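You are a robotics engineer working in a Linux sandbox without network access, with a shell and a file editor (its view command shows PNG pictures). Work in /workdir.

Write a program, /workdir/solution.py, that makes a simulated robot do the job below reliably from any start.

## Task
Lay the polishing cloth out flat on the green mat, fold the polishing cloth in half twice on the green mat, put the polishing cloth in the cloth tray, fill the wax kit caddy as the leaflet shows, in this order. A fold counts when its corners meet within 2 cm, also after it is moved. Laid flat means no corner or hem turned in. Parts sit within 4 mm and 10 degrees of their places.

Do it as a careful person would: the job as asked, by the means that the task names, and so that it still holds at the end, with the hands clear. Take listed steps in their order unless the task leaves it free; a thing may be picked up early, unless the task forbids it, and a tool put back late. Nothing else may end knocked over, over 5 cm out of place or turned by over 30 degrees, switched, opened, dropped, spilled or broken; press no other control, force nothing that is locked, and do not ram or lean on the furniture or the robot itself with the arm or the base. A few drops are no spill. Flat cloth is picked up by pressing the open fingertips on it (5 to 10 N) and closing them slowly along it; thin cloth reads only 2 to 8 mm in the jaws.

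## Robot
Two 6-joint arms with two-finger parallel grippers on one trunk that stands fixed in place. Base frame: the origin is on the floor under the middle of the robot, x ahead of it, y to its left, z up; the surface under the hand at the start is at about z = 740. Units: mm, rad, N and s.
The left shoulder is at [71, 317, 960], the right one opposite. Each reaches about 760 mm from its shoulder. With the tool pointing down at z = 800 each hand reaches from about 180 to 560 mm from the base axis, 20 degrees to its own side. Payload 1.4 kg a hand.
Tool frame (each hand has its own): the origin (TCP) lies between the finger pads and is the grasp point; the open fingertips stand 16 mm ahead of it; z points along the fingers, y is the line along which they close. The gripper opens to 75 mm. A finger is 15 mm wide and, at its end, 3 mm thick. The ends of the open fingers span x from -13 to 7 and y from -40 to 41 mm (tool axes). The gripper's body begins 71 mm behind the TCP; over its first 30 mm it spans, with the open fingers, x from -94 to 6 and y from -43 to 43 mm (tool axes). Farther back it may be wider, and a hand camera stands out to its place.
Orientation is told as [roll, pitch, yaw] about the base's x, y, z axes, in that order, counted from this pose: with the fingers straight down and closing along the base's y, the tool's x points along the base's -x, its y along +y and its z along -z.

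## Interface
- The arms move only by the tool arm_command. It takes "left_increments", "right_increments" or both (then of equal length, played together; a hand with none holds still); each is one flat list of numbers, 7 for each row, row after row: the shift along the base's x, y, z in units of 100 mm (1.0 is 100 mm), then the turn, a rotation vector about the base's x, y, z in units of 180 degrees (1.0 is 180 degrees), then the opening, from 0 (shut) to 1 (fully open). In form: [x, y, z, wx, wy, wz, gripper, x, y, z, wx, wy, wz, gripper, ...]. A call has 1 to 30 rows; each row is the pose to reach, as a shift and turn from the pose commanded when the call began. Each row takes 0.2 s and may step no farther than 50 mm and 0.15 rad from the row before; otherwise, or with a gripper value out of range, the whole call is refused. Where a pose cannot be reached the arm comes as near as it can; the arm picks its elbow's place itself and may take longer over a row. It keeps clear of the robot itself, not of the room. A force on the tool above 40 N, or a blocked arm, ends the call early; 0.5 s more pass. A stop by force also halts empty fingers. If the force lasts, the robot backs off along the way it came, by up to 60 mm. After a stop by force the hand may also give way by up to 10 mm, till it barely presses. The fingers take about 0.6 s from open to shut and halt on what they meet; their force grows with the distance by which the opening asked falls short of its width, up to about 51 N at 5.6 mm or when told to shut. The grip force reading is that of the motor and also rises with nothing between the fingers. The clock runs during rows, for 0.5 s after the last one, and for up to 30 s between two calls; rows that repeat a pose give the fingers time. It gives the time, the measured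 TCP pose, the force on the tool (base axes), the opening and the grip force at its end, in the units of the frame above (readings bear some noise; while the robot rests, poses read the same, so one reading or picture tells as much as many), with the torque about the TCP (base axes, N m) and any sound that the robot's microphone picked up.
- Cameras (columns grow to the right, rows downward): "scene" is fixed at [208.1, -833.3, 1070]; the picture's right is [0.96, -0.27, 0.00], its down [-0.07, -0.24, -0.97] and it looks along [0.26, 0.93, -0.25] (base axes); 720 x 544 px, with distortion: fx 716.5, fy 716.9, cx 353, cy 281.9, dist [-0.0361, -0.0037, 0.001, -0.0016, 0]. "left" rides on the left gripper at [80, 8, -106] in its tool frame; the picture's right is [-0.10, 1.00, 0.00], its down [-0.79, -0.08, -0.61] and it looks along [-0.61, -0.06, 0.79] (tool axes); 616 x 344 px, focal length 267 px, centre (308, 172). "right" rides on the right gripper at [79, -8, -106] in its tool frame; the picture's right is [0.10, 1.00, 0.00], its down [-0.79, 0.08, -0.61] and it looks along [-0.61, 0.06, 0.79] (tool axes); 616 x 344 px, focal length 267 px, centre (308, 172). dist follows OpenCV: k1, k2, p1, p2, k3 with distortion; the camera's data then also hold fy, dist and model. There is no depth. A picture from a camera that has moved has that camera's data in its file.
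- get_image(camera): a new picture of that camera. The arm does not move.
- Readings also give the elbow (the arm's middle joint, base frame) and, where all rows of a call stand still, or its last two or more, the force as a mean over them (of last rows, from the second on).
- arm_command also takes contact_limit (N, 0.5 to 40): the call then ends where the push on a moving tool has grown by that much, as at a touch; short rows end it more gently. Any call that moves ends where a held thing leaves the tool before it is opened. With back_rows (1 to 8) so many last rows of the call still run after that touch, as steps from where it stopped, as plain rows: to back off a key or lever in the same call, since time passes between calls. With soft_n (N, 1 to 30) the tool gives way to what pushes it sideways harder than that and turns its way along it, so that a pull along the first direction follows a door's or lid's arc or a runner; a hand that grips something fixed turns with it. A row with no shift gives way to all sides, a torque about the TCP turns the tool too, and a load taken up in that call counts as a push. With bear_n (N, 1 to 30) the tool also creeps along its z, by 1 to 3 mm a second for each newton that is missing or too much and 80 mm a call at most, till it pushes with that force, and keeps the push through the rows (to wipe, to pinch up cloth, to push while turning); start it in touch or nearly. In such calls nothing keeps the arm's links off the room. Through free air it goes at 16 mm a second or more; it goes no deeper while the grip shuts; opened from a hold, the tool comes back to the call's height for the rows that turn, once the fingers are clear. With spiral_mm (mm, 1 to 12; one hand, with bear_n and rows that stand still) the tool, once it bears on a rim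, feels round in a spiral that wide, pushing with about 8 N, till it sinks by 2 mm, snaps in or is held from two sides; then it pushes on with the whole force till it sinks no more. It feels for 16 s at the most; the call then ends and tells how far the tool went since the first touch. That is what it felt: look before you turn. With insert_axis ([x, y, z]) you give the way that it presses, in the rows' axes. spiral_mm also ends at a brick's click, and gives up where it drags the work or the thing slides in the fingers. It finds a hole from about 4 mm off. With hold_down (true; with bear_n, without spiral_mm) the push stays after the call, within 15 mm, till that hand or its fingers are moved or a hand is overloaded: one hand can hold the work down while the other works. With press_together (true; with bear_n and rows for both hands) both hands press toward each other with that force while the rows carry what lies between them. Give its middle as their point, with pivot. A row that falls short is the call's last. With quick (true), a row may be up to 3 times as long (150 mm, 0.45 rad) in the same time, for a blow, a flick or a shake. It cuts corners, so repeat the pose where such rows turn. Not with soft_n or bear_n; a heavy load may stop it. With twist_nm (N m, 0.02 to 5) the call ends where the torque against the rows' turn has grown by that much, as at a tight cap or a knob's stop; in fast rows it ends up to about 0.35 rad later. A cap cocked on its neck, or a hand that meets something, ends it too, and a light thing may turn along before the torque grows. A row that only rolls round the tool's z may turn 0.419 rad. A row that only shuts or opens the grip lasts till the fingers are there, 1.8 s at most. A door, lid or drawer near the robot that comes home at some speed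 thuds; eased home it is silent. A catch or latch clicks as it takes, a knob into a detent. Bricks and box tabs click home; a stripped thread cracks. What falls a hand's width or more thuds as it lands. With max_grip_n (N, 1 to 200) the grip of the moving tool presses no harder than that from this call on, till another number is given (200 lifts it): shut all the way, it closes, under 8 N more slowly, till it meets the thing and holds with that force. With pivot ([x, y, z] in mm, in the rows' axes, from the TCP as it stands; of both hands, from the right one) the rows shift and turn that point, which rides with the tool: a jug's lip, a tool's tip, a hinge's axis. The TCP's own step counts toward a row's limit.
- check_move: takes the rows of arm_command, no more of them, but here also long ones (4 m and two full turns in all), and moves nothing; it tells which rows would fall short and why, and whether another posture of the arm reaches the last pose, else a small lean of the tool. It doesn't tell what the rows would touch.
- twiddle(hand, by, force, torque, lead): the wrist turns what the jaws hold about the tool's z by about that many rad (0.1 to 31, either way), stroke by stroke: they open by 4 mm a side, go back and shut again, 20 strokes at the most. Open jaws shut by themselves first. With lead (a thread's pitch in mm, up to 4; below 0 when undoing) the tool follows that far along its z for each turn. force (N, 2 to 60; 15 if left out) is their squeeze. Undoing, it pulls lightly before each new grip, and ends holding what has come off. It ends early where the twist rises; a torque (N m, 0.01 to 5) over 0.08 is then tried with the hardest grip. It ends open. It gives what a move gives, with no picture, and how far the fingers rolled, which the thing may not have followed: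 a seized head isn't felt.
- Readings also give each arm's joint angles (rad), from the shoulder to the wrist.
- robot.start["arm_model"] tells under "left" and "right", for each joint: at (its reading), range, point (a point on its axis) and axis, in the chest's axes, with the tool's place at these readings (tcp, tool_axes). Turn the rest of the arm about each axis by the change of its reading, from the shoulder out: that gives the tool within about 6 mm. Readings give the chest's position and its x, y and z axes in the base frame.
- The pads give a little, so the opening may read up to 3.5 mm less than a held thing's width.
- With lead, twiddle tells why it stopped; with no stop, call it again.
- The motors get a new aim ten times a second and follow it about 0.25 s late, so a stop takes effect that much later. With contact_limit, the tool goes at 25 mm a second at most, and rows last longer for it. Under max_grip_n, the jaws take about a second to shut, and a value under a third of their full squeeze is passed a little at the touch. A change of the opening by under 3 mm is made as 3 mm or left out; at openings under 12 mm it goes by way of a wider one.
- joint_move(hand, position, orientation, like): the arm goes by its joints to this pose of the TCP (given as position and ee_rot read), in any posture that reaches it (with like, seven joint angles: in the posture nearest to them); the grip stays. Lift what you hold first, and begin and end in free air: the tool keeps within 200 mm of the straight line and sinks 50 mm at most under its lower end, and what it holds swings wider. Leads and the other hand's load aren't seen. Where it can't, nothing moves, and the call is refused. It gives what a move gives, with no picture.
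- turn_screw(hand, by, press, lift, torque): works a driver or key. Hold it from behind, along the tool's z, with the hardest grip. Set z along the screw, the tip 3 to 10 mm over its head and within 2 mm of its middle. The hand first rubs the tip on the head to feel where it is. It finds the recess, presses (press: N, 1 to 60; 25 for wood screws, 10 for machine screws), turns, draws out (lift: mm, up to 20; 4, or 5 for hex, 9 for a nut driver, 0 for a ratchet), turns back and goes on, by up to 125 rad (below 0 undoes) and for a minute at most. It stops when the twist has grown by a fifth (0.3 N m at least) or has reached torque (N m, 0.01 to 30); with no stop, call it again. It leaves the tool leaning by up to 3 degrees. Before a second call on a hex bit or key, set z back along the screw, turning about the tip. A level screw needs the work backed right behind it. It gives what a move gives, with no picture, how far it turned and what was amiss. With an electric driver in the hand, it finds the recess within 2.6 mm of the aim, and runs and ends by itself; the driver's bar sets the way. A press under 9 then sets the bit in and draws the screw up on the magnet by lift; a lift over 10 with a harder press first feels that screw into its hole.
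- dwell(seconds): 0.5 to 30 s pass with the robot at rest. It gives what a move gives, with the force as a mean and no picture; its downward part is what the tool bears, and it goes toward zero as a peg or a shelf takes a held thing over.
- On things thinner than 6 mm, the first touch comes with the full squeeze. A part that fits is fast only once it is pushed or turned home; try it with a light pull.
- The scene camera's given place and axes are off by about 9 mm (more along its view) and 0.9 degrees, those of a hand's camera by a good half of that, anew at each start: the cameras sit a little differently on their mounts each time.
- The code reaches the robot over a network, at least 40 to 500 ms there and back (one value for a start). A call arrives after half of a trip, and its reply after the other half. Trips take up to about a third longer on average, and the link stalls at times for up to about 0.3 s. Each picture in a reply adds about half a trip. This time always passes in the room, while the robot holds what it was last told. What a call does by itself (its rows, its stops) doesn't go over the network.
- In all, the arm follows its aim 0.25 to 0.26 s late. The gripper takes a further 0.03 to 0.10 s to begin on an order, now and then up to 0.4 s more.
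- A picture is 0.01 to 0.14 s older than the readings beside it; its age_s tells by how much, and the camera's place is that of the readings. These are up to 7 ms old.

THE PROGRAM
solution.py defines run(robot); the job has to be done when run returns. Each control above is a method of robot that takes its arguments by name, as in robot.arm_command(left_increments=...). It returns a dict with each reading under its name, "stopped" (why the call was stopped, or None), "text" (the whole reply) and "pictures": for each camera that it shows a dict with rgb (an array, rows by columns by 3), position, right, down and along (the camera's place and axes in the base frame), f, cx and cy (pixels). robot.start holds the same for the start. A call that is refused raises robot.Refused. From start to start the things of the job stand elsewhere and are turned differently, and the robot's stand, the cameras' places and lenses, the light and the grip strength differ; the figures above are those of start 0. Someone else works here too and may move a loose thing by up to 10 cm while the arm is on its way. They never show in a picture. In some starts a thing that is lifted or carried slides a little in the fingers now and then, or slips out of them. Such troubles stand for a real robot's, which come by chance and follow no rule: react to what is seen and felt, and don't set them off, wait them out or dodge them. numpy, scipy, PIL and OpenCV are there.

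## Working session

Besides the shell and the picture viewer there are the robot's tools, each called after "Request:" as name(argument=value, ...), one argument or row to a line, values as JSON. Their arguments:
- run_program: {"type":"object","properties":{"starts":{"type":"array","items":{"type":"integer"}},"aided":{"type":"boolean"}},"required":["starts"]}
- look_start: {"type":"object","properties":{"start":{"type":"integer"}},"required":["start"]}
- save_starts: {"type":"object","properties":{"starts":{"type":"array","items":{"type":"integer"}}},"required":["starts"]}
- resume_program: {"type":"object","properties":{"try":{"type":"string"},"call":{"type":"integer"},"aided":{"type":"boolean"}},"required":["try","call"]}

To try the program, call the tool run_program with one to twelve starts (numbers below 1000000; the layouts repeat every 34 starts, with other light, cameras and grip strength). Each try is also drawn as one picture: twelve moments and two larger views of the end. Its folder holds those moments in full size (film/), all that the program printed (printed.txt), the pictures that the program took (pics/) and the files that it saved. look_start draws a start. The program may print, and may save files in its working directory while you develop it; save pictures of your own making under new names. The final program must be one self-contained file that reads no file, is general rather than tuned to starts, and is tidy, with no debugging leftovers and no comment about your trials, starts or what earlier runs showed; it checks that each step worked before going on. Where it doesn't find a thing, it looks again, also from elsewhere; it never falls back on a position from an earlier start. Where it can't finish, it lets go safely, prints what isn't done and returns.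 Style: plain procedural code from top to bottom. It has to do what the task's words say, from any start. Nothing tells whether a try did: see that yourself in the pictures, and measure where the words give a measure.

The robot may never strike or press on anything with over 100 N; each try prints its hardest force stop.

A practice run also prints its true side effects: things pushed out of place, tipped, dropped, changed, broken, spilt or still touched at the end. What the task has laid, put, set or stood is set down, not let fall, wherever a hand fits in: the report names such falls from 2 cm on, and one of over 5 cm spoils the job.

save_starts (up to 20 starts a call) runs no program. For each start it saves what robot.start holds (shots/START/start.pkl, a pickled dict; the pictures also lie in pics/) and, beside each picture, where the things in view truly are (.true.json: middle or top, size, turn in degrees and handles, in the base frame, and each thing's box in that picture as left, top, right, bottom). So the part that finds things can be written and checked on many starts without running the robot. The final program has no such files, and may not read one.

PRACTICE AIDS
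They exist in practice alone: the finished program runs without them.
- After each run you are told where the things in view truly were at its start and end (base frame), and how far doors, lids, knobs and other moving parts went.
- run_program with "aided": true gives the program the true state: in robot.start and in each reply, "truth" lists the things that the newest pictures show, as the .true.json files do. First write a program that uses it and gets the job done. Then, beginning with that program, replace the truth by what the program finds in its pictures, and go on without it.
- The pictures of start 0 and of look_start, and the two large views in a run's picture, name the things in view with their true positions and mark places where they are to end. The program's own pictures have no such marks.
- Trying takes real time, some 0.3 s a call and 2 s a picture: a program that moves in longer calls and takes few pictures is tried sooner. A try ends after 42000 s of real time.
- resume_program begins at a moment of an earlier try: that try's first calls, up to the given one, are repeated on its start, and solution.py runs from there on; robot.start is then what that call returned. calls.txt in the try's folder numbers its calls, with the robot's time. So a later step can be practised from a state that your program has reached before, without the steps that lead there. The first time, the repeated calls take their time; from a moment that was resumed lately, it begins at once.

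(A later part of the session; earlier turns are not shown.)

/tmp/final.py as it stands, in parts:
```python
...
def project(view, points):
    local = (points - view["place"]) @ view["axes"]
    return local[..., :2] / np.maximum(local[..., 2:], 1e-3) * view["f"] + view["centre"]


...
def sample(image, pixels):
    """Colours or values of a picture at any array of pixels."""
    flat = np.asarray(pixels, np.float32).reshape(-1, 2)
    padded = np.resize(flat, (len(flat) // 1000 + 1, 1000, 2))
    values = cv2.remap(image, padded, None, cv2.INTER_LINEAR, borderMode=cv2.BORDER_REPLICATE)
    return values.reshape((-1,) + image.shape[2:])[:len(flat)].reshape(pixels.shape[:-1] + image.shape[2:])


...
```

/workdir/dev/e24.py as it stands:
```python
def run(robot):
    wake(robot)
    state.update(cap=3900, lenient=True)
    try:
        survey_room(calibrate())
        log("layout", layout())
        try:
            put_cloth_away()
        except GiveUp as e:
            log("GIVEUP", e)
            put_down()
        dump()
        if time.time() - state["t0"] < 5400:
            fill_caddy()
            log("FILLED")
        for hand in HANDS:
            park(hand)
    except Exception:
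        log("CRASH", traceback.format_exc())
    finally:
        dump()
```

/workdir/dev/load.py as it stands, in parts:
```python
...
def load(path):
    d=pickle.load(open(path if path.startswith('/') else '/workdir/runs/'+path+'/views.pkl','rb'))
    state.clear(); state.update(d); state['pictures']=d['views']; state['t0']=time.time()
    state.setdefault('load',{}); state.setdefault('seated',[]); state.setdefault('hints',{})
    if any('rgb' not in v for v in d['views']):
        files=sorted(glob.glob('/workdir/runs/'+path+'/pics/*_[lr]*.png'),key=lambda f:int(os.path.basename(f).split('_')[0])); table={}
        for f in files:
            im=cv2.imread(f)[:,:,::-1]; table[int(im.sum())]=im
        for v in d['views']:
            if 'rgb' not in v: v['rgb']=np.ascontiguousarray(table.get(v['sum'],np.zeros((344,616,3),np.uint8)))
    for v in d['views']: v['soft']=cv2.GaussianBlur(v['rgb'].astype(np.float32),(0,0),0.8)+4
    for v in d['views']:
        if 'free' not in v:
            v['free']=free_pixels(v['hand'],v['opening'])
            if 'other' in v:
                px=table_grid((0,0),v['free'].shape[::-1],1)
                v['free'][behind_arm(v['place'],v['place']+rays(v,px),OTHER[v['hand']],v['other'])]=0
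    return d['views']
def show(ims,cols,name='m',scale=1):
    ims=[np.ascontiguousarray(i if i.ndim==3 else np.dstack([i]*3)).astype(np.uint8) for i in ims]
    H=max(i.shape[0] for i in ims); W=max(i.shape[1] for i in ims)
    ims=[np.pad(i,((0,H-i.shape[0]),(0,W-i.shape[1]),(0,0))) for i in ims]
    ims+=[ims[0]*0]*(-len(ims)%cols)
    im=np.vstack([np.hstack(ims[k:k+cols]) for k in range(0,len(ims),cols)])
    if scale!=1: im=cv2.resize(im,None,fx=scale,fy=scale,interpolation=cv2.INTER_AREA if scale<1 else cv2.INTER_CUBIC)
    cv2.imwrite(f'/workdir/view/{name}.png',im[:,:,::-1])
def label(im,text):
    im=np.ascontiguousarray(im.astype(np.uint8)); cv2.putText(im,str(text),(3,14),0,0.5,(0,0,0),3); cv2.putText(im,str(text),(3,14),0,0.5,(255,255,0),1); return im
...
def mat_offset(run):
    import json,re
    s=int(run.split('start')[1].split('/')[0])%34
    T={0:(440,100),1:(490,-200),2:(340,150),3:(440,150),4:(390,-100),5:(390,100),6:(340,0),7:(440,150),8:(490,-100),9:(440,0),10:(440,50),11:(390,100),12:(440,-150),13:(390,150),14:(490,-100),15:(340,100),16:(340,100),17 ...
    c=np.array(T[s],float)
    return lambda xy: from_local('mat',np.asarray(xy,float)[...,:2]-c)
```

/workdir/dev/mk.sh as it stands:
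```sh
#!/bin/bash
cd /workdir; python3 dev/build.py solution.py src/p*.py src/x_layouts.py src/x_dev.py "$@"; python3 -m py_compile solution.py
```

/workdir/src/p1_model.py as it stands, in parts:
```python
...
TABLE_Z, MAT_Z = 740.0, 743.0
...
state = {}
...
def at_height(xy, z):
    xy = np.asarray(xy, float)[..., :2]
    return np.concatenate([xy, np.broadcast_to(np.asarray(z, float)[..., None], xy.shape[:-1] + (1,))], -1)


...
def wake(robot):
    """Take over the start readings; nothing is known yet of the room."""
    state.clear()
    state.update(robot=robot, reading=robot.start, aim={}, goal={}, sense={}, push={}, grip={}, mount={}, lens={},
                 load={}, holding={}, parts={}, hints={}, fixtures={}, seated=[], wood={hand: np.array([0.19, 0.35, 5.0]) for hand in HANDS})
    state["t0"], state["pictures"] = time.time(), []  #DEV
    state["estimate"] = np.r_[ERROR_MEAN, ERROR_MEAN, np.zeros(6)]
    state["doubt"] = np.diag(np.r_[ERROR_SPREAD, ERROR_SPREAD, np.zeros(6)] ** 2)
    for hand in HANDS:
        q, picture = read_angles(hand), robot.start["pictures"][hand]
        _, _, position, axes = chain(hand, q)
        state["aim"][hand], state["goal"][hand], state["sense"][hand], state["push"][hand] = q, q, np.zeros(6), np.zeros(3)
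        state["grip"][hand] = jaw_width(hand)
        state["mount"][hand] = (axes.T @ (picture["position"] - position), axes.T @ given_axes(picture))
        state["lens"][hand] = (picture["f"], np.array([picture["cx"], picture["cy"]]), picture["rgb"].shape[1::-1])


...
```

```bash
cd /workdir/dev; sed -i 's/seated=\[\], wood/seated=[], margin=8.0, wood/' ../src/p1_model.py; sed -i "s/state.setdefault('hints',{})/state.setdefault('hints',{}); state.setdefault('margin',0.0)/" load.py; grep -c "margin" ../src/x_resume.py; cd ..; dev/mk.sh dev/e24.py; cd dev; sed -n '/^def ortho/,$p' load.py | tail -12; cat > v18.py <<'EOF'
# python3 v18.py RUN s:pic,.. : contrast-stretched ortho round the true corners
from load import *
ims=[]
for item in sys.argv[2].split(','):
    s,n=item.split(':'); n=int(n); p=f'{sys.argv[1]}_start{s}'; V=load(p); conv=mat_offset(p); v=V[n-1]
    t=min(state['truths'],key=lambda t:abs(t[0]-n-0.5))[2]; c=np.array(t['own_corners']); xy=np.array(conv(c))[:,:2]; mid=xy.mean(0)
    x,y=np.meshgrid(np.arange(70,-70,-0.4),np.arange(70,-70,-0.4),indexing='ij')
    P=at_height(np.stack([x+mid[0],y+mid[1]],-1),MAT_Z+3); im=sample(v['rgb'].astype(np.float32),np.clip(project(v,P),-9,9999))
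    cl=im[...,0]>1.3*im[...,1]; g=im.sum(-1); lo,hi=np.percentile(g[cl],[3,99.5]); G=np.clip((g-lo)/(hi-lo),0,1)*255
    out=np.where(cl[...,None],G[...,None]*np.ones(3),im*0.6).astype(np.uint8).copy()
    for q,z in zip(xy,c[:,2]):
        w=at_height(q,z-743+MAT_Z); w=v['place']+(w-v['place'])*(MAT_Z+3-v['place'][2])/(w[2]-v['place'][2])
        cv2.circle(out,(int((70-(w[1]-mid[1]))/0.4),int((70-(w[0]-mid[0]))/0.4)),2,(255,0,255),-1)
    ims.append(label(out,item))
show(ims,3)
EOF
python3 v18.py 037 15:114,19:125,32:99,11:112,22:124,28:87
```

```text
0
    for v in vs[::-1]:
        ok=sees(v,P); im[ok]=sample(v['rgb'],np.clip(project(v,P),-9,9999))[ok]
    def pix(xy): 
        xy=np.asarray(xy)[...,:2]; return np.stack([(half[1]-(xy[...,1]-m[1]))/cell,(half[0]-(xy[...,0]-m[0]))/cell],-1).round().astype(np.int32)
    return im,pix
def tp(p): return tuple(int(a) for a in p)
def mat_offset(run):
    import json,re
    s=int(run.split('start')[1].split('/')[0])%34
    T={0:(440,100),1:(490,-200),2:(340,150),3:(440,150),4:(390,-100),5:(390,100),6:(340,0),7:(440,150),8:(490,-100),9:(440,0),10:(440,50),11:(390,100),12:(440,-150),13:(390,150),14:(490,-100),15:(340,100),16:(340,100),17:(440,0),18:(390,0),19:(440,100),20:(490,-100),21:(490,-100),22:(440,250),23:(390,0),24:(440,150),25:(440,150),26:(440,-50),27:(490,0),28:(440,-150),29:(490,-100),30:(490,-100),31:(390,0),32:(390,-100),33:(390,-100)}
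    c=np.array(T[s],float)
    return lambda xy: from_local('mat',np.asarray(xy,float)[...,:2]-c)
```

View /workdir/view/m.png

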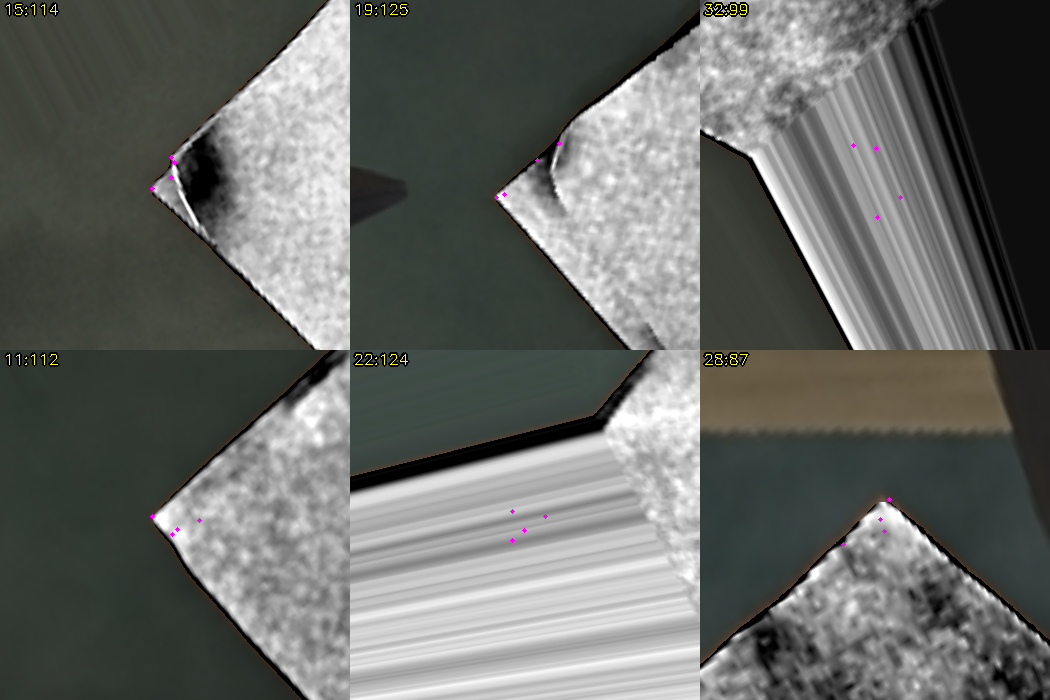

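```bash
cd /workdir; for s in 15 19 32 11 22 28 2 26 20; do echo "== $s"; awk '/ACT fold2/{f=1} f&&/BITE|PINCHED|ACT arch|ACT span|ACT lay2|shifts|GAP|BEYOND|ACT even|DONE/{print} /DONE stow|DONE fold_crosswise False/{f=0}' runs/037_start$s/log.txt | cut -c15-130 | awk '{ if ($1=="BITE") printf "B%.1f/%.1f ", $3, $5; else if ($1=="GAP") printf "G%s ", $2; else print }' | head -14; done
```

```text
== 15
ITE left 15.083624757500543 aside -0.18078547171633472
ITE left 24.15826931273272 aside -0.3599710484577961
ITE left 36.76656090560651 aside -0.6387163029337029
ITE left -0.5784838260024605 aside -1.0162528679994105
ITE left 3.856034055811781 aside -0.5519618374509921
INCHED [('left', 2.2, 0, 25, 4)]
INCHED [('left', 4.8, 0, 25, -20)]
CT arch 1.25 28.5
INCHED [('right', 3.5, 0, 25, 40)]
CT span 116.93205047574233
CT lay2 1.389662440490094 [ 95.1 -60.1] -45.29843353862018
hifts [0.0, 0.0, 0.0, 0.0, 0.0, 0.0, 0.0]
AP 18
AP 19
== 19
ITE left 13.982783151350235 aside 0.15348432918487978
ITE left 27.911170549997756 aside 0.059570122639284344
ITE left 4.296479680847522 aside -2.7600288089842744
INCHED [('left', 2.4, 0, 64, 4)]
INCHED [('left', 11.7, 0, 64, -32)]
CT arch 1.25 34.0
INCHED [('right', 5.1, 0, 64, 36)]
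CT span 117.33667026630913
CT lay2 1.2528117332929911 [ 25.1 -60.1] -45.129797187388974
hifts [0.0, 0.0, 0.0, 0.0, 0.0, 0.0, 0.0]
AP 18
AP 12
AP 20
ONE fold_crosswise True
== 32
ITE right 15.287221978498874 aside 0.8011478036088208
ITE right 21.901550434313773 aside 0.21045675202667596
ITE right 33.82195316301106 aside 0.4329032884600307
ITE right -0.21629746224112711 aside 2.800702524274156
ITE right 2.994622236984833 aside -0.7672196945552794
ITE right 6.077066591123748 aside 0.08362877736054532
INCHED [('right', 1.9, 0, 319, 4)]
INCHED [('right', 6.1, 0, 319, -32)]
CT arch -2.25 25.0
INCHED [('left', 2.9, 0, 319, 32)]
CT span 118.24417054617219
CT lay2 1.8467971154594363 [ 73.6 -42.5] -30.226190737377646
hifts [0.0, 0.0, 0.0, 0.0, 0.0, 0.0, 0.0]
AP 17
== 11
ITE left 14.31255375618682 aside 1.233083597147943
ITE left 23.53572924011966 aside 1.3445333745794599
ITE left 37.39359356374102 aside 0.4052077606389292
ITE left 0.4736159791244656 aside -0.37914933565080217
ITE left 5.670908103166431 aside 0.8573221687963516
INCHED [('left', 2.3, 0, 40, 4)]
INCHED [('left', 5.6, 0, 40, -32)]
CT arch -3.25 25.5
INCHED [('right', 3.6, 0, 40, 36)]
CT span 121.3074873156586
CT lay2 0.7040641044625418 [ 25.1 -60.1] -45.91141709282866
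hifts [0.0, 0.0, 0.0, 0.0, 0.0, 0.0, 0.0]
AP 23
AP 18
== 22
ITE left 15.041605175271203 aside -1.0224265584299737
ITE left 26.09417589145456 aside 0.4064012450028772
ITE left 35.36551623949968 aside 0.796743543549732
ITE left 0.7978359225507736 aside -1.316589564523886
ITE left 5.346760520301563 aside -0.53288977055381
INCHED [('left', 2.6, 0, 26, 4)]
INCHED [('left', 4.0, 0, 26, -20)]
CT arch -2.0 28.5
INCHED [('right', 4.9, 0, 26, 40)]
CT span 120.89422162436139
CT lay2 2.0046351699923757 [ 25.1 -60.1] -45.11324452043055
hifts [0.0, 0.0, 0.0, 0.0, 0.0, 0.0, 0.0]
AP 17
AP 17
== 28
ITE right 13.968266575435674 aside 1.7349826411770555
ITE right 25.102957543722333 aside 0.6097106317467608
ITE right 39.41046780772977 aside -0.5905547807341777
ITE right 3.1892639611938947 aside 0.48518135160966164
INCHED [('right', 2.2, 0, 320, 4)]
INCHED [('right', 4.5, 0, 320, -24)]
CT arch 1.5 28.0
INCHED [('left', 3.2, 0, 320, 40)]
CT span 120.89573005762207
CT lay2 2.3071914242703753 [-25.1 -25.1] -135.03015557732974
hifts [0.0, 0.0, 0.0, 0.0, 0.0, 0.0, 0.0]
AP 18
AP 19
AP 20
== 2
ITE left 14.65502250150759 aside 1.2374010390040338
ITE left 26.510019257529237 aside -0.8019807760176556
ITE left 0.8038846648590008 aside -0.959164567388211
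ITE left 3.864882495300881 aside 0.7495498691774726
INCHED [('left', 2.3, 0, 25, 4)]
INCHED [('left', 2.6, 0, 25, -28)]
CT arch 0.0 3.0
INCHED [('right', 2.0, 7, 32, 40)]
CT span 107.25029843453731
CT lay2 1.406983497848592 [ 60.1 -60.1] -44.92069752943446
hifts [0.0, 0.0, 0.0, 0.0, 0.0, 0.0, 0.0]
AP 17
AP 16
AP 26
== 26
ITE right 13.480829241311865 aside 1.327588914400629
ITE right 15.820424290015684 aside -0.5152376597710338
ITE right 27.35052445958525 aside -0.02914076593267795
ITE right -5.58198465415818 aside 2.9420923700886155
ITE right 3.3140339065691045 aside 1.6684248217456734
INCHED [('right', 2.4, 0, 305, 4)]
INCHED [('right', 4.8, 0, 305, -32)]
CT arch -0.5 34.5
INCHED [('left', 2.9, 0, 305, 36)]
CT span 119.05112361335163
CT lay2 1.3666492345569545 [ 25.1 -60.1] -44.93476186734099
hifts [0.0, 0.0, 0.0, 0.0, 0.0, 0.0, 0.0]
AP 16
AP 19
== 20
ITE right 12.765341741642727 aside 0.5668459279180944
ITE right 27.773124706696834 aside -0.06375286457671697
ITE right 1.7425396267146764 aside 2.336187436156251
ITE right 4.6719834889424945 aside 0.086323051207897
INCHED [('right', 2.3, 0, 294, 4)]
INCHED [('right', 4.6, 0, 294, -32)]
CT arch -0.25 28.0
INCHED [('left', 5.5, 0, 294, 32)]
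CT span 119.24617274847955
CT lay2 1.5683706646669933 [  7.5 -38.6] -59.80394175456729
hifts [0.0, 0.0, 0.0, 0.0, 0.0, 0.0, 0.0]
AP 16
AP 17
AP 53
```

```bash
cd /workdir; for s in 19 22 11 32 28 15; do echo "== $s"; awk '/ACT even/{f=1} f&&/picture|PINCHED|TEXT|ASTRAY/{print} /DONE stow|TRUTH taken/{f=0}' runs/037_start$s/log.txt | cut -c14-130 | head -4; done; head -12 dev/v12.py
```

```text
== 19
  picture 127 right MB 297 
  picture 128 right MB 297 
PINCHED [('right', 0.0, 0, 44, 28)]
  picture 129 right MB 297 
== 22
  picture 126 right MB 295 
  picture 127 right MB 295 
PINCHED [('right', 0.0, 0, 44, 40)]
  picture 128 right MB 295 
== 11
  picture 114 right MB 280 
  picture 115 right MB 280 
PINCHED [('right', 3.0, 0, 44, 20)]
== 32
  picture 101 right MB 330 
  picture 102 right MB 330 
PINCHED [('right', 3.4, 0, 59, 40)]
== 28
  picture 89 right MB 328 
  picture 90 right MB 328 
PINCHED [('right', 3.0, 0, -225, -20)]
== 15
  picture 116 right MB 330 
  picture 117 right MB 330 
PINCHED [('right', 3.5, 0, 44, 20)]
# python3 v12.py RUN s:first,... n cell : n surveys from index first on
from load import *
run=sys.argv[1]; n=int(sys.argv[3]); cell=float(sys.argv[4]); ims=[]
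for spec in sys.argv[2].split(','):
    s,lo=spec.split(':'); lo=int(lo); p=f'{run}_start{s}'; V=load(p); conv=mat_offset(p); row=[]
    for k,nums in list(enumerate(state['surveys']))[lo:lo+n]:
        vs=[V[i-1] for i in nums]; im,pix=ortho(vs,cell,(195,225))
        for n_,tag,t in state.get('truths',[]):
            if n_==nums[-1]:
                for j,c in enumerate(conv(t['own_corners'])): cv2.circle(im,tp(pix(c)),3,[(255,0,255),(0,255,255),(255,255,255),(0,0,255)][j],-1)
        row.append(label(im,f'{s}.{k}'))
    ims+=row+[im*0]*(n-len(row))
```

```bash
cd /workdir/dev; cat > v19.py <<'EOF'
# python3 v19.py RUN s:pic,.. cols scale : raw pictures
from load import *
ims=[]; cache={}
for item in sys.argv[2].split(','):
    s,n=item.split(':'); n=int(n)
    if s not in cache: cache={s:load(f'{sys.argv[1]}_start{s}')}
    v=cache[s][n-1]; ims.append(label(np.clip(v['rgb']*1.5,0,255),item+' '+str(v.get('tag'))))
show(ims,int(sys.argv[3]),scale=float(sys.argv[4]))
EOF
python3 v19.py 037 19:127,19:128,22:126,22:127,11:114,11:115,32:101,32:102 2 0.8
```

```text
(no output)
```

View /workdir/view/m.png

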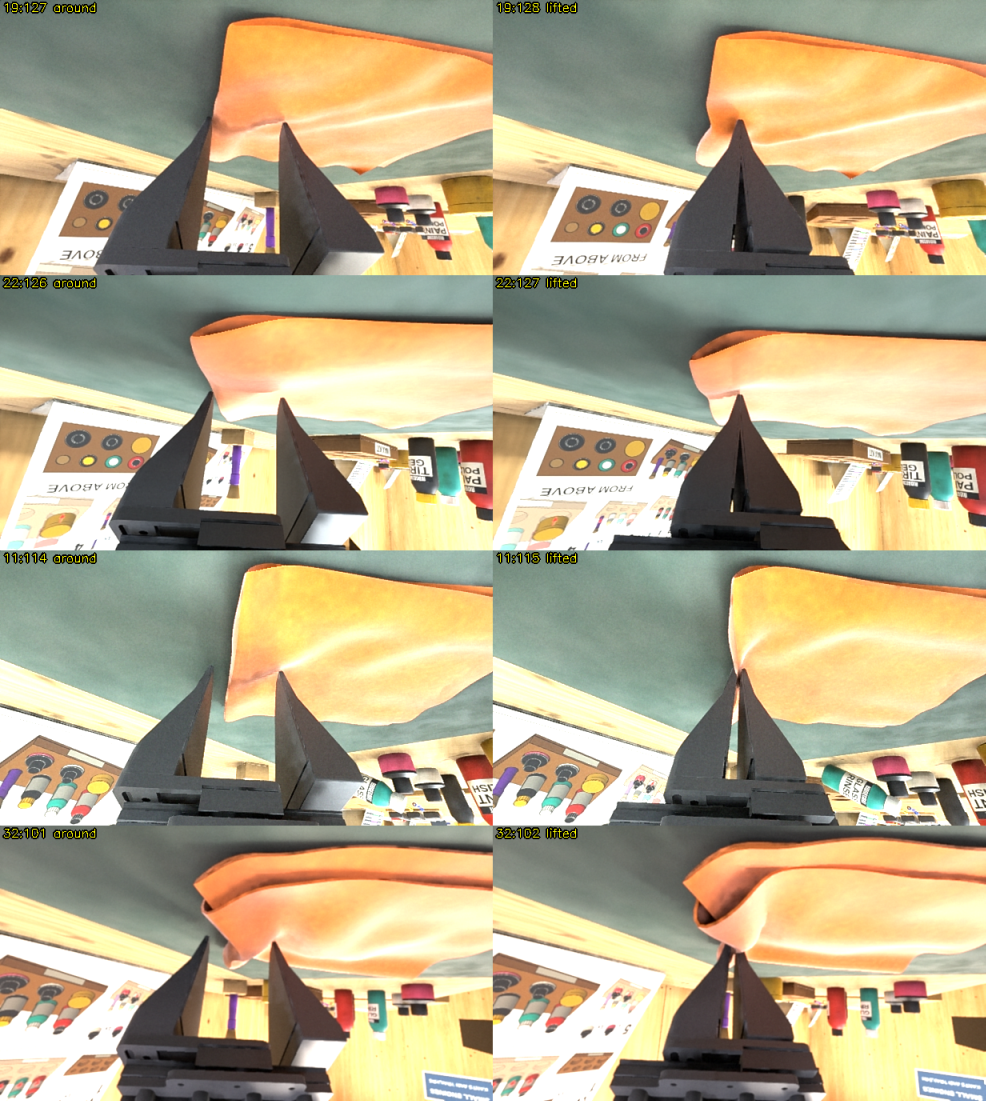

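```bash
cd /workdir; awk '/ACT even/{f=1} f{print} /FOLDED/{if(f)exit}' runs/037_start28/log.txt | cut -c1-190 | grep -v "EDGE\|register\|mat share" | head -50; sed -n 1,200p dev/t8.py | cut -c1-200 | head -70
```

```text
 564.6  3550 ACT even -20.0 40.0 -0.06895120108998007 55.84035322381434
 568.6  3558   right 11 rows to [ 402.9 -175.4  802.3] off [0.  0.6 1.5] F [-0.7, -0.5, 1.0] w 43.8  
 570.0  3564   right 3 rows to [ 402.9 -175.5  772.3] off [-0.4  1.2  0.6] F [0.0, -0.6, 2.7] w 43.8  
 570.0  3567   picture 89 right MB 328 
 574.1  3599   right 14 rows to [ 402.8 -175.6  772.3] off [2.  0.1 1.1] F [0.8, 1.1, 2.4] w 3.0  
 575.5  3611   right 3 rows to [ 402.8 -175.6  774.3] off [ 1.2  0.9 -0.2] F [1.7, 2.0, -1.6] w 3.0  
 575.5  3615   picture 90 right MB 328 
 575.5  3615 PINCHED [('right', 3.0, 0, -225, -20)]
 575.5  3620 TRUTH taken [[136, 43, 1], [125, 56, 9], [145, 41, 4], [141, 43, 2]] open 0.25 top 28.0 sides [19. 25.  5.  5.] diag [10. 22.] spread 25.5
 581.4  3670   right 21 rows to [ 372.7 -198.4  765.5] off [3.4 4.4 2.8] F [1.6, 1.3, 1.6] w 2.9  
 581.4  3674   picture 91 right MB 328 
 581.4  3680 TRUTH drawn [[124, 22, 1], [110, 34, 8], [131, 19, 4], [130, 22, 2]] open 0.26 top 31.0 sides [20. 26.  4.  6.] diag [ 8. 24.] spread 26.1
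 584.2  3697   right 3 rows to [ 372.7 -198.4  765.5] off [2.  3.3 2.2] F [-0.4, 0.9, 2.3] w 21.4  
 587.0  3707   right 10 rows to [ 335.9 -208.5  809. ] off [-1.7 -1.8 -2.5] F [2.0, 0.3, -3.3] w 21.6  
 587.0  3709   picture 92 right MB 328 
 587.0  3711 TRUTH clear [[125, 22, 1], [112, 35, 8], [131, 19, 4], [130, 22, 2]] open 0.27 top 27.0 sides [20. 25.  4.  5.] diag [ 7. 23.] spread 25.2
 589.9  3717   right 6 rows to [ 372.7 -198.4  768.5] off [-0.5  1.1  2.7] F [-7.2, 0.4, 10.8] w 29.5  
 590.9  3720   settle [array([-0.5,  1. ,  2.3])]
 591.9  3723   settle [array([-0.3,  1.1,  1.6])]
 591.9  3724   picture 93 right MB 328 
 595.4  3745   right 10 rows to [ 372.6 -198.4  768.4] off [3.2 3.  0.8] F [-0.7, -0.5, -0.5] w 2.9  
 596.9  3756   right 3 rows to [ 372.6 -198.4  772.4] off [2.6 3.7 0.7] F [-0.1, 1.7, -3.4] w 2.9  
 596.9  3758   picture 94 right MB 328 
 596.9  3758 PINCHED [('right', 2.9, 0, -225, -20)]
 596.9  3763 TRUTH taken [[124, 22, 1], [111, 34, 8], [131, 19, 4], [130, 22, 2]] open 0.26 top 28.0 sides [19. 25.  4.  6.] diag [ 8. 23.] spread 25.3
 596.9  3763 ACT stow 31 -78.56880412074484
 601.9  3799   right 16 rows to [ 378.2 -330.5  839. ] off [ 2.9 -0.  -0.3] F [-5.8, 3.4, 0.3] w 2.9  
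 601.9  3803 TRUTH lifted [[43, -60, 1], [28, -50, 7], [50, -59, 4], [48, -58, 2]] open 0.16 top 140.0 sides [19. 24.  3.  5.] diag [ 8. 22.] spread 24.0
 609.3  3863   right 30 rows to [ 443.3 -583.4  774. ] off [-15.7  56.6  55. ] F [2.1, -1.3, 0.3] w 2.6  
 612.9  3896   right 12 rows to [ 443.3 -583.4  774. ] off [4.5 7.1 8.5] F [-3.5, 7.8, 2.5] w 2.6  
 612.9  3901 TRUTH held [[15, -254, 12], [12, -261, 2], [21, -246, 8], [16, -249, 11]] open 0.18 top 48.0 sides [13. 18.  7.  5.] diag [11. 16.] spread 18.5
 612.9  3907   picture 95 right MB 328 
 620.3  3991   right 3 rows to [ 443.3 -583.4  774. ] off [ 3.7  4.7 11. ] F [-2.3, 4.2, 1.1] w 22.4  
 620.3  3995   picture 96 right MB 328 
 622.4  4011   right 4 rows to [ 443.2 -583.3  848.9] off [ 3.3  4.3 -1.7] F [-5.0, 8.3, -2.0] w 22.4  
 622.4  4011 DONE stow True
 624.2  4014   right 4 rows to [ 401.  -524.4  989.4] off [ 1.2 -2.  -2.6] F [4.3, -8.8, 1.9] w 75.0  
 624.2  4016   picture 97 right MB 328 
 624.2  4016     mat points 128 of 130 rms 0.27 surprise 0.7 shift [-0.3 -0.1  0.1] turn [-0.1 -0.   0.1]
 626.6  4019   right 5 rows to [ 465.4 -502.6  950.3] off [ 0.9 -4.   0.5] F [-1.8, 1.7, -0.8] w 75.0  
 626.6  4020   picture 98 right MB 328 
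 626.6  4020     mat points 177 of 179 rms 0.40 surprise 0.6 shift [0.3 0.  0.2] turn [ 0.  -0.1 -0. ]
 626.6  4022 TRUTH tray [[23, -256, 12], [20, -262, 2], [29, -248, 2], [24, -251, 11]] open 0.19 top 39.0 sides [12. 17. 11.  5.] diag [14. 15.] spread 16.6
 626.6  4022 SURVEY 10 tray
 626.6  4022 RING 0.90 [  52.2 -354.3] [50.8 -0.5]
 626.6  4022 FOLDED 177.8 x 153.5 share 0.171
# dry run of the cloth steps with an ideal cloth
from fake import *
import multiprocessing as mp, traceback
def poly(c):
    c=np.array(list(c)+[c[0]],float)
    if cv2.contourArea(c.astype(np.float32),True)<0: c=c[::-1]
    return np.vstack([np.linspace(a,b,int(length(b-a)/2),endpoint=False) for a,b in zip(c,c[1:])])
def oblong(c,u,w,l): return poly([c+a*u*w/2+b*across(u)*l/2 for a,b in ((1,1),(1,-1),(-1,-1),(-1,1))])
cloth={}
def setup(lay,seed=0):
    fake_world(lay); S.cloth_truth=lambda *a:None; lines=[]; S.log=lambda *w: lines.append(w)
    rng=np.random.default_rng(seed)
    S.cloth_outline=lambda v,*a: cloth['o']; S.edge_shift=lambda *a:0.0; S.ridge_end=lambda h,e,i: at_height(e,MAT_Z+28)
    S.hem_trace=lambda v,o,tip,side: 1.0+(tip['xy'][1]<cloth['o'].mean(0)[1])*float(os.environ.get('RIGHT',0))
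    orig=S.__dict__.setdefault('_lift',S.lift_and_lay); ostops=S.__dict__.setdefault('_stops',S.laying_stops)
    def stops(ends,axes,way,hang,drag,*a,**k):
        cloth.update(way=way,hang=hang); return ostops(ends,axes,way,hang,drag,*a,**k)
    def lift(st,axes):
        r=orig(st,axes); way,hang=cloth['way'],cloth['hang']; n=across(way); m=np.mean([goal_pose(h)[0][:2] for h in axes],0); d=rng.normal(0,NOISE,2)
        if hang==425: cloth['o']=poly([m+30*way,m-280*way+70*n,m-435*way+d,m-300*way-70*n])
        elif hang==225: cloth['o']=poly([m+234*n,m-230*way+42*n+d,m-195*way+d,m-230*way-42*n+d,m-234*n])
        elif hang==215: cloth['o']=poly([m+234*n,m-214*way+94*n+d,m-140*way+d,m-214*way-94*n+d,m-234*n])
        elif hang==128: cloth['o']=oblong(m-55*way,way,150,358)
        elif hang==158: cloth['o']=oblong(m-70*way,way,180,150)
        else: cloth['o']=oblong(m-125*way,way,270,358)
        return r
    S.laying_stops=stops; S.lift_and_lay=lift
    return lines
NOISE=float(os.environ.get('NOISE',0))
def fmt(lines):
    out=''
    for w in lines:
        if w[0].startswith(('ACT f','ACT l','ACT b','ACT st','ACT e','ACT o')): out+=' '+str([np.round(x,1).tolist() if isinstance(x,(float,np.ndarray)) else np.round(x).tolist() if isinstance(x,list)
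        elif w[0]=='PINCHED' and os.environ.get('P'): out+=' P'+str([(h[0],c,y,t) for h,_,c,y,t in w[1]])
        elif w[0]=='CUT': out+=' CUT%d/%d'%(w[1].sum(),len(w[1]))
        elif w[0]=='LAY': out+=' LAY'
        elif w[0]=='SURVEY' and w[3]>1: out+=' V%d'%w[3]
        elif w[0]=='shifts' and np.any(w[1]): out+=' sh'+str(np.array(w[1]).astype(int).tolist())
        elif w[0]=='GAP' and w[1]<15: out+=' GAP%d'%w[1]
        elif w[0]=='BEYOND' and not out.endswith('BEYOND'): out+=' BEYOND'
    return out.replace("'",'').replace(', ',',')
def one(lay):
    lines=setup(lay,int(os.environ.get('SEED',0))+lay); m=errors_of('mat')[:2]; t=time.time(); res=[]
    only=os.environ.get('ONLY','open,diag,far,pull,fold1,fold2,stow,fetch').split(',')
    def attempt(name,f):
        if name not in only: return
        try: r=cloth[name]=f()
        except GiveUp as e: r='FAIL %s'%e
        except Exception: r=traceback.format_exc()
        try: let_go()
        except GiveUp as e: r='FAIL2 %s'%e; state['holding'].clear()
        if r is not True and not isinstance(r,tuple) and not (name=='fetch' and r is None): res.append((name,r))
        survey_cloth()
    cloth['o']=poly(from_local('mat',[[-90,0],[0,90],[80,10],[10,-100]]))
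    attempt('open',lambda:open_up(*survey_cloth(),False))
    cloth['o']=oblong(from_local('mat',(0,0)),mat_way(0),298,356)
    attempt('diag',lambda:open_up(*survey_cloth(),True))
    u=mat_way(0); c=from_local('mat',(np.clip(nearest_hem()+160,-20,28),0))
    attempt('far',lambda:pull_taut(oblong(c-20*u,u,258,358)) or m[0]>400)
    attempt('pull',lambda:pull_taut(oblong(c+45*u,u,208,358)))
    cloth['o']=oblong(c+20*u,u,258,358)
    if 'fold1' in only:
        t0=time.time()
        try: place,way=strip_place()
        except GiveUp: return '%d %s NO PLACE'%(lay,m)
        res.append('plan %.0fs'%(time.time()-t0))
    attempt('fold1',lambda:fold_lengthwise(oblong(c,u,298,356),place,way))
    attempt('fold2',lambda:fold_crosswise(cloth['o'],way))
    attempt('stow',lambda:stow(*cloth['fold2']))
    attempt('fetch',lambda:fetch_back(oblong(from_local('mat',(0,-355)),u,150,178)))
```

```bash
cd /workdir/dev; python3 v19.py 037 28:91,28:94,28:95,28:96,28:97,28:98 3 0.6; sed -n 70,100p t8.py | cut -c1-200; sed -n '/^def play(/,/^def take_over/p' ../src/p2_motion.py; sed -n '/^def row_effort(/,/^def motor_aims/p' ../src/p2_motion.py; sed -n '/^def tool_turn(/,/^def chain/p' ../src/p1_model.py
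```

```text
    attempt('fetch',lambda:fetch_back(oblong(from_local('mat',(0,-355)),u,150,178)))
    return '%d %s %s sim %.0f cpu %.0f %s'%(lay,m,res,state['robot'].t,time.time()-t,fmt(lines))
if __name__=='__main__':
    with mp.Pool(2) as P:
        for r in P.imap(one,[int(a) for a in sys.argv[1:]]): print(r,flush=True)
def play(paths, grips=None, rest=0, push=0.0, drags=None, **options):
    """Run rows of motor angles, for one hand or both. Tells whether all were carried out.

    The fingertips press down with push, and sideways with their hand's drag times as much.
    """
    grips, drags = grips or {}, drags or {}
    count = rest + max([len(rows) for rows in paths.values()] + [np.size(grip) for grip in grips.values()])
    tracks, pieces = {}, np.ones(count, int)
    for hand in set(paths) | set(grips):
        rows, grip = np.reshape(paths.get(hand, state["goal"][hand]), (-1, 6)), np.atleast_1d(grips.get(hand, state["grip"][hand]))
        if np.isnan(rows).any():
            raise GiveUp("a pose is out of reach")
        aims = motor_aims(hand, prolonged(rows, count), np.outer(prolonged(np.atleast_1d(push), count), np.r_[drags.get(hand, (0, 0)), -1]))
        tracks[hand] = aims, prolonged(grip, count)
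        fine = row_effort(hand, between(aims, np.arange(4 * count + 1) / 4), 46.0, 0.138).reshape(count, 4)
        pieces = np.maximum(pieces, np.ceil(4 * fine.max(1)).astype(int))
    marks = np.concatenate([row + np.arange(1, number + 1) / number for row, number in enumerate(pieces)])
    for begin in range(0, len(marks), 30):
        increments = {}
        for hand, (aims, grip) in tracks.items():
            chunk = marks[begin:begin + 30]
            increments[hand + "_increments"] = to_increments(hand, between(aims, chunk), grip[np.ceil(chunk - 1e-9).astype(int) - 1])
        try:
            reading = state["reading"] = state["robot"].arm_command(**increments, **options)
        except state["robot"].Refused:
            reading = dict(state["reading"], stopped="refused")
        state.setdefault("calls", []).append(({hand: state["aim"][hand].copy() for hand in HANDS}, {k: v for k, v in reading.items() if k not in ("pictures", "text")}, options))  #DEV
        for hand in tracks:  #DEV
            log(" ", hand, len(increments[hand + "_increments"]) // 7, "rows to", goal_pose(hand)[0], "off", tool_pose(hand)[0] - goal_pose(hand)[0], "F", reading[hand + "_force"], "w", jaw_width(hand), reading["stopped"] or "", [(k, v) for k, v in reading.items() if not k.startswith(("left_", "right_", "chest", "time", "text", "pictures", "stopped", "truth", "left joints", "right joints", "stops so far"))] or "")  #DEV
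        if reading["stopped"] or any("out of reach" in key for key in reading):
            log("  TEXT", reading["stopped"], [line for line in reading["text"].splitlines() if not line.startswith(("left_", "right_", "chest", "time", "left joints", "right joints"))])  #DEV
            state["stopped"] = str(reading["stopped"])
            for hand in HANDS:
                if "now the measured one" in state["stopped"]:
                    take_over(hand, read_angles(hand))
                elif hand in tracks:
                    command_afresh(hand)
            return False
    return True


def take_over(hand, q):
def row_effort(hand, rows, step, swing):
    """The steps from row to row, as shares of the longest allowed shift or turn."""
    _, _, positions, axes = chain(hand, rows)
    turns = Rotation.from_matrix(axes[1:] @ np.swapaxes(axes[:-1], 1, 2)).magnitude()
    return np.maximum(length(np.diff(positions, axis=0)) / step, turns / swing)


def motor_aims(hand, rows, pushes):
def tool_turn(yaw, tilt=0.0, side=0.0, spin=0.0):
    """Tool axes: fingers down and facing yaw, then tilted forward, to the side, and spun."""
    return turn(2, yaw) @ turn(1, -np.asarray(tilt)) @ turn(0, side) @ turn(2, spin) @ TOOL_DOWN


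# ---------------------------------------------------------------- arm model

def chain(hand, q):
```

View /workdir/view/m.png

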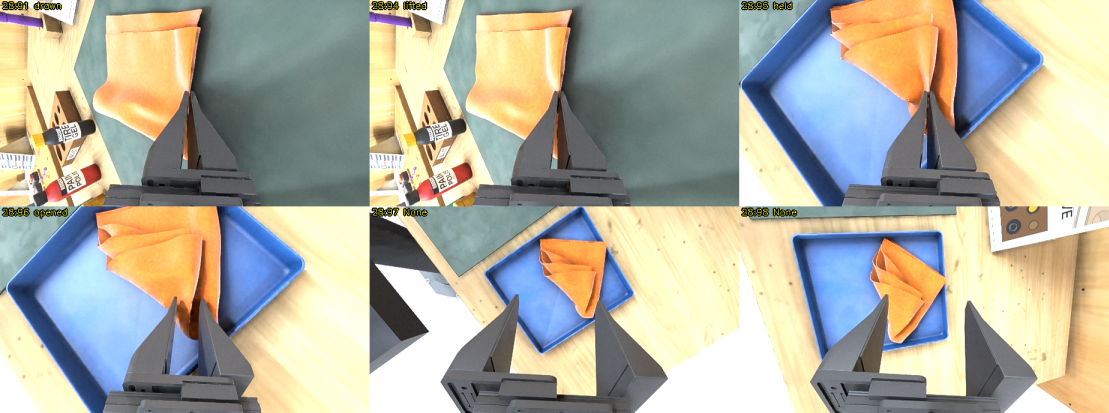

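```bash
cd /workdir; grep -E "CORNERS|ACT brush|DONE|CUT|TEXT|TRUTH survey" runs/037_start6/log.txt | cut -c1-170 | awk '/CORNERS/{c++} c>0' | head -24; grep -h -B1 -A0 " FLAT" runs/037_start{2,15}/log.txt | cut -c1-150
```

```text
  96.3   267 CORNERS [[-102, 98], [-102, -24], [113, 56], [76, 149]] sides [122. 229. 100. 185.] [219. 247.] area 0.257 [91, 132, 117, 111]
 126.2   492 TRUTH survey [[61, -79, 10], [141, -248, 25], [39, -130, 1], [-30, 53, 1]] open 0.38 top 51.0 sides [188. 158. 196. 161.] diag [ 56. 347.] spread 347.0
 152.8   604 TRUTH survey [[57, -83, 4], [126, -263, 13], [39, -130, 1], [-31, 54, 1]] open 0.39 top 45.0 sides [193. 159. 197. 163.] diag [ 50. 354.] spread 354.0
 184.4   813 TRUTH survey [[21, -52, 1], [-69, 134, 7], [-5, -9, 1], [141, -256, 28]] open 0.6 top 34.0 sides [207. 157. 288. 238.] diag [ 50. 443.] spread 443.4
 197.8   913   TEXT stopped in row 3 (left hand): the held thing left the tool; the commanded pose is now the measured one ['stopped in row 3 (left hand): the held thing 
 204.6   964 TRUTH survey [[21, -52, 1], [-69, 133, 7], [-5, -9, 1], [141, -256, 28]] open 0.59 top 34.0 sides [206. 156. 288. 238.] diag [ 50. 443.] spread 442.6
 243.2  1209 TRUTH survey [[-50, -44, 1], [166, 217, 24], [-50, 43, 3], [168, -222, 11]] open 0.5 top 26.0 sides [340. 278. 343. 282.] diag [ 87. 439.] spread 439.2
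 268.9  1374 TRUTH survey [[196, -76, 129], [74, 169, 1], [-50, 43, 3], [72, -137, 1]] open 0.53 top 167.0 sides [302. 177. 217. 188.] diag [301. 306.] spread 306.0
 298.5  1640 TRUTH survey [[190, -184, -2], [39, 57, 1], [126, 215, 1], [-68, -79, 2]] open 0.52 top 23.0 sides [284. 180. 352. 279.] diag [404. 173.] spread 404.1
 333.0  1962 DONE open_up True
 348.4  2002 TRUTH survey [[185, -177, 1], [185, 171, 10], [-74, 172, 1], [-109, -180, 2]] open 0.94 top 17.0 sides [348. 259. 354. 294.] diag [435. 458.] spread 457.9
 348.4  2002 CORNERS [[-70, 179], [-108, -180], [183, -177], [189, 174]] sides [361. 291. 351. 259.] [437. 462.] area 0.911 [110, 85, 99, 88]
 348.4  2003 ACT brush [array([177.2, 154. ]), array([ 173. , -156.6])] {'left': array([24.8,  9.8]), 'right': array([ 24. , -11.6])} [(-14, 8), (74, 0)]
 363.9  2057 CUT [ True False]
 368.8  2097 DONE pull_taut True
 379.6  2128 TRUTH survey [[207, -183, -2], [207, 174, 5], [-74, 172, 2], [-92, -183, 3]] open 0.98 top 17.0 sides [357. 281. 355. 299.] diag [453. 466.] spread 465.7
 379.6  2128 CORNERS [[-72, 173], [-91, -182], [204, -181], [207, 175]] sides [355. 295. 356. 278.] [448. 465.] area 0.956 [93, 92, 111, 91]
 379.6  2129 ACT brush [array([-61. , 152.6]), array([ -80.2, -162. ])] {'left': array([-51.4,   9.1]), 'right': array([-32.2,  -8. ])} [(-60, -12), (30, -20)]
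 399.5  2234 DONE pull_taut True
 411.4  2269 TRUTH survey [[203, -182, -2], [195, 175, 10], [-102, 171, 3], [-96, -184, 3]] open 1.0 top 10.0 sides [357. 297. 355. 299.] diag [467. 462.] spread 466.5
 411.4  2269 CORNERS [[-101, 171], [-96, -183], [201, -181], [195, 179]] sides [355. 297. 360. 296.] [464. 465.] area 0.970 [92, 94, 93, 89]
 411.4  2269 ACT brush [array([-89.9, 151.7]), array([ -84.9, -163.2])] {'left': array([-22.1,   8.4]), 'right': array([-27.6,  -8.8])} [(-75, -4), (30, -20)]
 431.8  2368 DONE pull_taut True
 444.1  2402 TRUTH survey [[199, -181, -2], [190, 176, 8], [-106, 172, 3], [-100, -184, 3]] open 1.0 top 9.0 sides [357. 296. 356. 299.] diag [467. 462.] spread 466.5
 778.2  4729 CORNERS [[-98, 176], [-101, -179], [194, -184], [193, 167]] sides [355. 295. 351. 291.] [464. 453.] area 0.974 [85, 104, 98, 96]
 778.2  4729 FLAT
--
 428.8  2218 CORNERS [[-102, 174], [-111, -183], [182, -195], [194, 155]] sides [356. 294. 350. 296.] [466. 455.] area 0.982 [99, 104, 93, 95]
 428.8  2218 FLAT
```

```bash
cd /workdir; cat dev/t30.py | cut -c1-220; sed -n 1,40p dev/fake.py | cut -c1-200; sed -n '/^def note_caddy/,/^def /p;/^def find_leaning_brush/,/^def /p' src/p7_kit_sight.py; sed -n '/^def fit_part/,/^def /p' src/p7_kit_sight.py | head -8
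```

```text
from t8 import *
lines=setup(1)
for deg in (180,167,154,140,128,116,-167,-154):
    way=mat_way(deg*DEG); room=MAT_HALF+3-np.abs(way)*SHORT/4-np.abs(across(way))*LONG/2
    for ox,oy in ((0,0),(20,0),(0,25),(20,25),(40,40)):
        middle=from_local('mat',(-max(room[0],0)-ox,room[1]+oy))
        pair=crosswise_pair(middle-SHORT/4*way,middle+SHORT/4*way)
        laying={hand: pinch_options(hand, middle + (SHORT / 4 - 15) * way + side * (LONG / 2 - 16) * across(forward(way)), bearing(way), leeway(15)) for hand, side in zip(HANDS, (1, -1))}
        sh=all(laying.values()) and [within_reach({hand: at_height(plans[0]["point"] - behind * way, MAT_Z + height) for hand, plans in laying.items()},{hand: plans[0]["axes"] for hand, plans in laying.items()}, way, 160
        print(deg,ox,oy,pair and (round(pair['cost'],1),pair['outer'],[int(p['tilt']/DEG) for p in pair['plans'].values()],int(pair['first']['tilt']/DEG)),sh)
# a kinematic stand-in for the robot: checks rows and lets plans be tried without the simulator
from load import *
class Refused(Exception): pass
class Fake:
    Refused=Refused
    def __init__(s,start):
        s.start=start; s.t=0; s.pose={h:chain(h,state['aim'][h])[2:] for h in HANDS}; s.w={h:75. for h in HANDS}; s.calls=0
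    def reading(s):
        r={'stopped':None,'text':'','time_s':s.t}
        for h in HANDS:
            q=solve_chain(h,*s.pose[h]); sg=1 if h=='left' else -1
            assert not np.isnan(q).any()
            q=q-FRICTION_LAG*state['sense'][h]-yielding(h,state['goal'][h],state['push'][h])
            r[h+'_joint angles']=[-sg*q[0],q[1],0,q[2],q[3],sg*q[4]+np.pi/2,sg*q[5]]; r[h+'_grip_width']=max(s.w[h],float(os.environ.get('W',5))); r[h+'_force']=[0,0,0]
        return r
    def arm_command(s,**k):
        for h in HANDS:
            if h+'_increments' in k:
                rows=np.reshape(k[h+'_increments'],(-1,7)); assert len(rows)<=30
                p0,R0=s.pose[h]; p,R=p0,R0
                for r in rows:
                    p2=p0+r[:3]*100; R2=spun(r[3:6]*np.pi)@R0
                    if length(p2-p)>50 or length(turn_between(R,R2))>0.15: raise Refused('step')
                    p,R=p2,R2
                s.pose[h]=(p,R); s.w[h]=rows[-1,6]*75; n=len(rows)
        s.t+=0.2*n+0.8; s.calls+=1
        return s.reading()
    def dwell(s,seconds): return s.reading()
    def get_image(s,camera): return {'pictures':{},'truth':[]}
def fake_world(lay,base='006_start3'):
    V=load(base)
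    start=pickle.load(open(f'/workdir/shots/{lay}/start.pkl','rb'))
    start['truth']=[{'name':k,'centre':v} for k,v in LAYOUTS[lay].items() if k!='caddy yaw']
    state['holding']={}; state['load']={}; state['hints']={}; state['pictures']=[]; state['push']={h:np.zeros(3) for h in HANDS}; state['layout']=lay
    errors_of('mat')[:]=[*(np.array(LAYOUTS[lay]['cloth tray'])+(0,355)),0]
    for h,sg in (('left',1),('right',-1)):
        state['goal'][h]=state['aim'][h]=np.array([sg*0.75,-0.15,1.65,1.35,0,0]); state['sense'][h]=np.zeros(6)
    state['robot']=Fake(start); state['reading']=state['robot'].reading(); state['parts']={}; state['fixtures']={}
    true_room(); state['floor']=870
    def look(hand):
def find_leaning_brush(views):
    """The brush's foot is so narrow that it can topple in its hole. Tells whether the pictures show it so."""
    fits = [fit_part(views, BRUSH, at_height(hole_of(BRUSH), HOLE_FLOOR + 8) - 8 * axis, axis, 1.5 * np.eye(3)[:2], free_turns(axis, 0.07), 500, 8)
            for axis in unit(UP + 0.47 * at_height(heading(np.arange(10) * np.pi / 5), 0))]
    foot, axis, match = max(fits, key=lambda fit: fit[2] - (fit[1][2] < np.cos(33 * DEG)))
    log("   leaning brush", "match %.2f" % match, "lean %.1f" % (np.arccos(axis[2]) / DEG), to_local("caddy", foot + 62.5 * axis) - KIT[BRUSH]["hole"][:2])  #DEV
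    if match > 0.45 and np.cos(33 * DEG) < axis[2] < np.cos(10 * DEG):
        note_part(BRUSH, foot, axis)
        return True
    return False


def find_part(views, name, fallen=False):
def note_caddy():
    state["fixtures"]["caddy"] = (at_height(errors_of("caddy"), (TABLE_Z + CADDY_TOP) / 2), turn(2, errors_of("caddy")[2]),
                                  np.r_[CADDY_HALF, (CADDY_TOP - TABLE_Z) / 2])
    for name in state["seated"]:
        note_part(name, at_height(hole_of(name), HOLE_FLOOR))


def find_caddy(views):
def fit_part(views, name, foot, axis, shifts, turns=(), most=1500, pivot=None):
    """The pose near a guess at which a part fits the pictures best, and how well, from -1 to 1.

    shifts and turns are the vectors by which the guess may be off; it turns about the part's grip, or about the pivot's height.
    """
    shifts, turns, pivot = np.reshape(shifts, (-1, 3)), np.reshape(turns, (-1, 3)), pivot or KIT[name]["grip"][0]
    patches = [part_patch(view, name, foot, axis, 8 + 2 * length(shifts).max() + 150 * length(turns).max(initial=0), most) for view in views]
    patches = [patch for patch in patches if len(patch[1])]
```

```bash
cd /workdir; awk '$1>=411.4 && $1<=432' runs/037_start6/log.txt | cut -c1-150 | grep -v "picture\|mat points" | tail -22; sed -n 40,60p dev/fake.py | cut -c1-200
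```

```text
 411.4  2269 TRUTH survey [[203, -182, -2], [195, 175, 10], [-102, 171, 3], [-96, -184, 3]] open 1.0 top 10.0 sides [357. 297. 355. 299.] diag [467. 4
 411.4  2269 SURVEY 10 right 3 [0.1 0.1] [(201, -181, 92, 1.3), (195, 179, 94, 1.6), (-101, 171, 93, 2.3), (-96, -183, 89, 1.8)]
 411.4  2269 CORNERS [[-101, 171], [-96, -183], [201, -181], [195, 179]] sides [355. 297. 360. 296.] [464. 465.] area 0.970 [92, 94, 93, 89]
 411.4  2269 ACT brush [array([-89.9, 151.7]), array([ -84.9, -163.2])] {'left': array([-22.1,   8.4]), 'right': array([-27.6,  -8.8])} [(-75, -4), (3
 415.9  2279   right 14 rows to [ 259.5 -165.1  802.4] off [ 1.3 -1.9 -2.3] F [0.5, -0.4, 2.0] w 0.0  
 420.3  2291   left 19 rows to [255.2 153.9 801.8] off [ 1.   3.1 -2. ] F [-0.2, 1.2, 2.6] w 0.0  
 421.4  2294   left 2 rows to [255.2 153.9 773.8] off [0.4 2.2 0.9] F [0.6, 1.3, 1.2] w 0.0  
 421.4  2294   right 2 rows to [ 259.5 -165.1  774.4] off [ 0.8 -2.5 -1.1] F [-1.2, -0.9, 2.7] w 0.0  
 422.1  2296   settle [array([-0.5,  0.5, -1.5]), array([-0.7, -1.4, -1. ])]
 423.0  2298   settle [array([-2.2,  2. , -0.2]), array([1.2, 0.5, 0.2])]
 424.4  2306   left 4 rows to [255.2 153.9 761.8] off [ 0.7 -1.4  0.3] F [2.0, -1.6, 8.0] w 0.0  
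 424.4  2306   right 4 rows to [ 259.5 -165.1  762.4] off [1.5 0.5 0.3] F [0.4, 0.9, 8.2] w 0.0  
 426.3  2323   left 5 rows to [233.1 162.3 761.9] off [15.3 -6.7  0.5] F [6.4, -2.2, 5.5] w 0.0  
 426.3  2323   right 5 rows to [ 231.9 -173.9  762.4] off [20.7  6.8  1. ] F [5.8, 1.3, 6.5] w 0.0  
 427.4  2333   left 2 rows to [223.1 168.9 761.9] off [ 17.8 -11.4   0.6] F [6.6, -1.9, 5.3] w 0.0  
 427.4  2333   right 2 rows to [ 221.9 -180.7  762.4] off [27.3 11.5  0.7] F [8.6, 3.4, 11.0] w 0.0  
 429.9  2355   left 8 rows to [240.1 157.2 762.3] off [ 2.1 -1.8  0.2] F [0.2, 1.2, -2.0] w 0.0  
 429.9  2355   right 8 rows to [ 248.4 -168.7  763. ] off [3.7 1.2 0.6] F [0.0, 1.8, 1.6] w 0.0  
 429.9  2359 GAP 103
 431.8  2368   left 4 rows to [240.1 157.2 837.3] off [-0.6  1.3 -0.1] F [0.6, -0.1, -3.0] w 0.0  
 431.8  2368   right 4 rows to [ 248.3 -168.8  838. ] off [ 0.9 -2.2 -2. ] F [-0.8, 0.6, -2.1] w 0.0  
 431.8  2368 DONE pull_taut True
    def look(hand):
        v={"hand":hand,"rgb":V[0]['rgb'],"q":read_angles(hand),"sense":read_sense(hand),"opening":jaw_width(hand),"other":read_angles(OTHER[hand]),"f":V[0]['f'],"centre":V[0]['centre'],'number':0}
        place_view(v); state['pictures'].append(v); return v
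    S.look=look; S.register_on_mat=lambda *a:True
```

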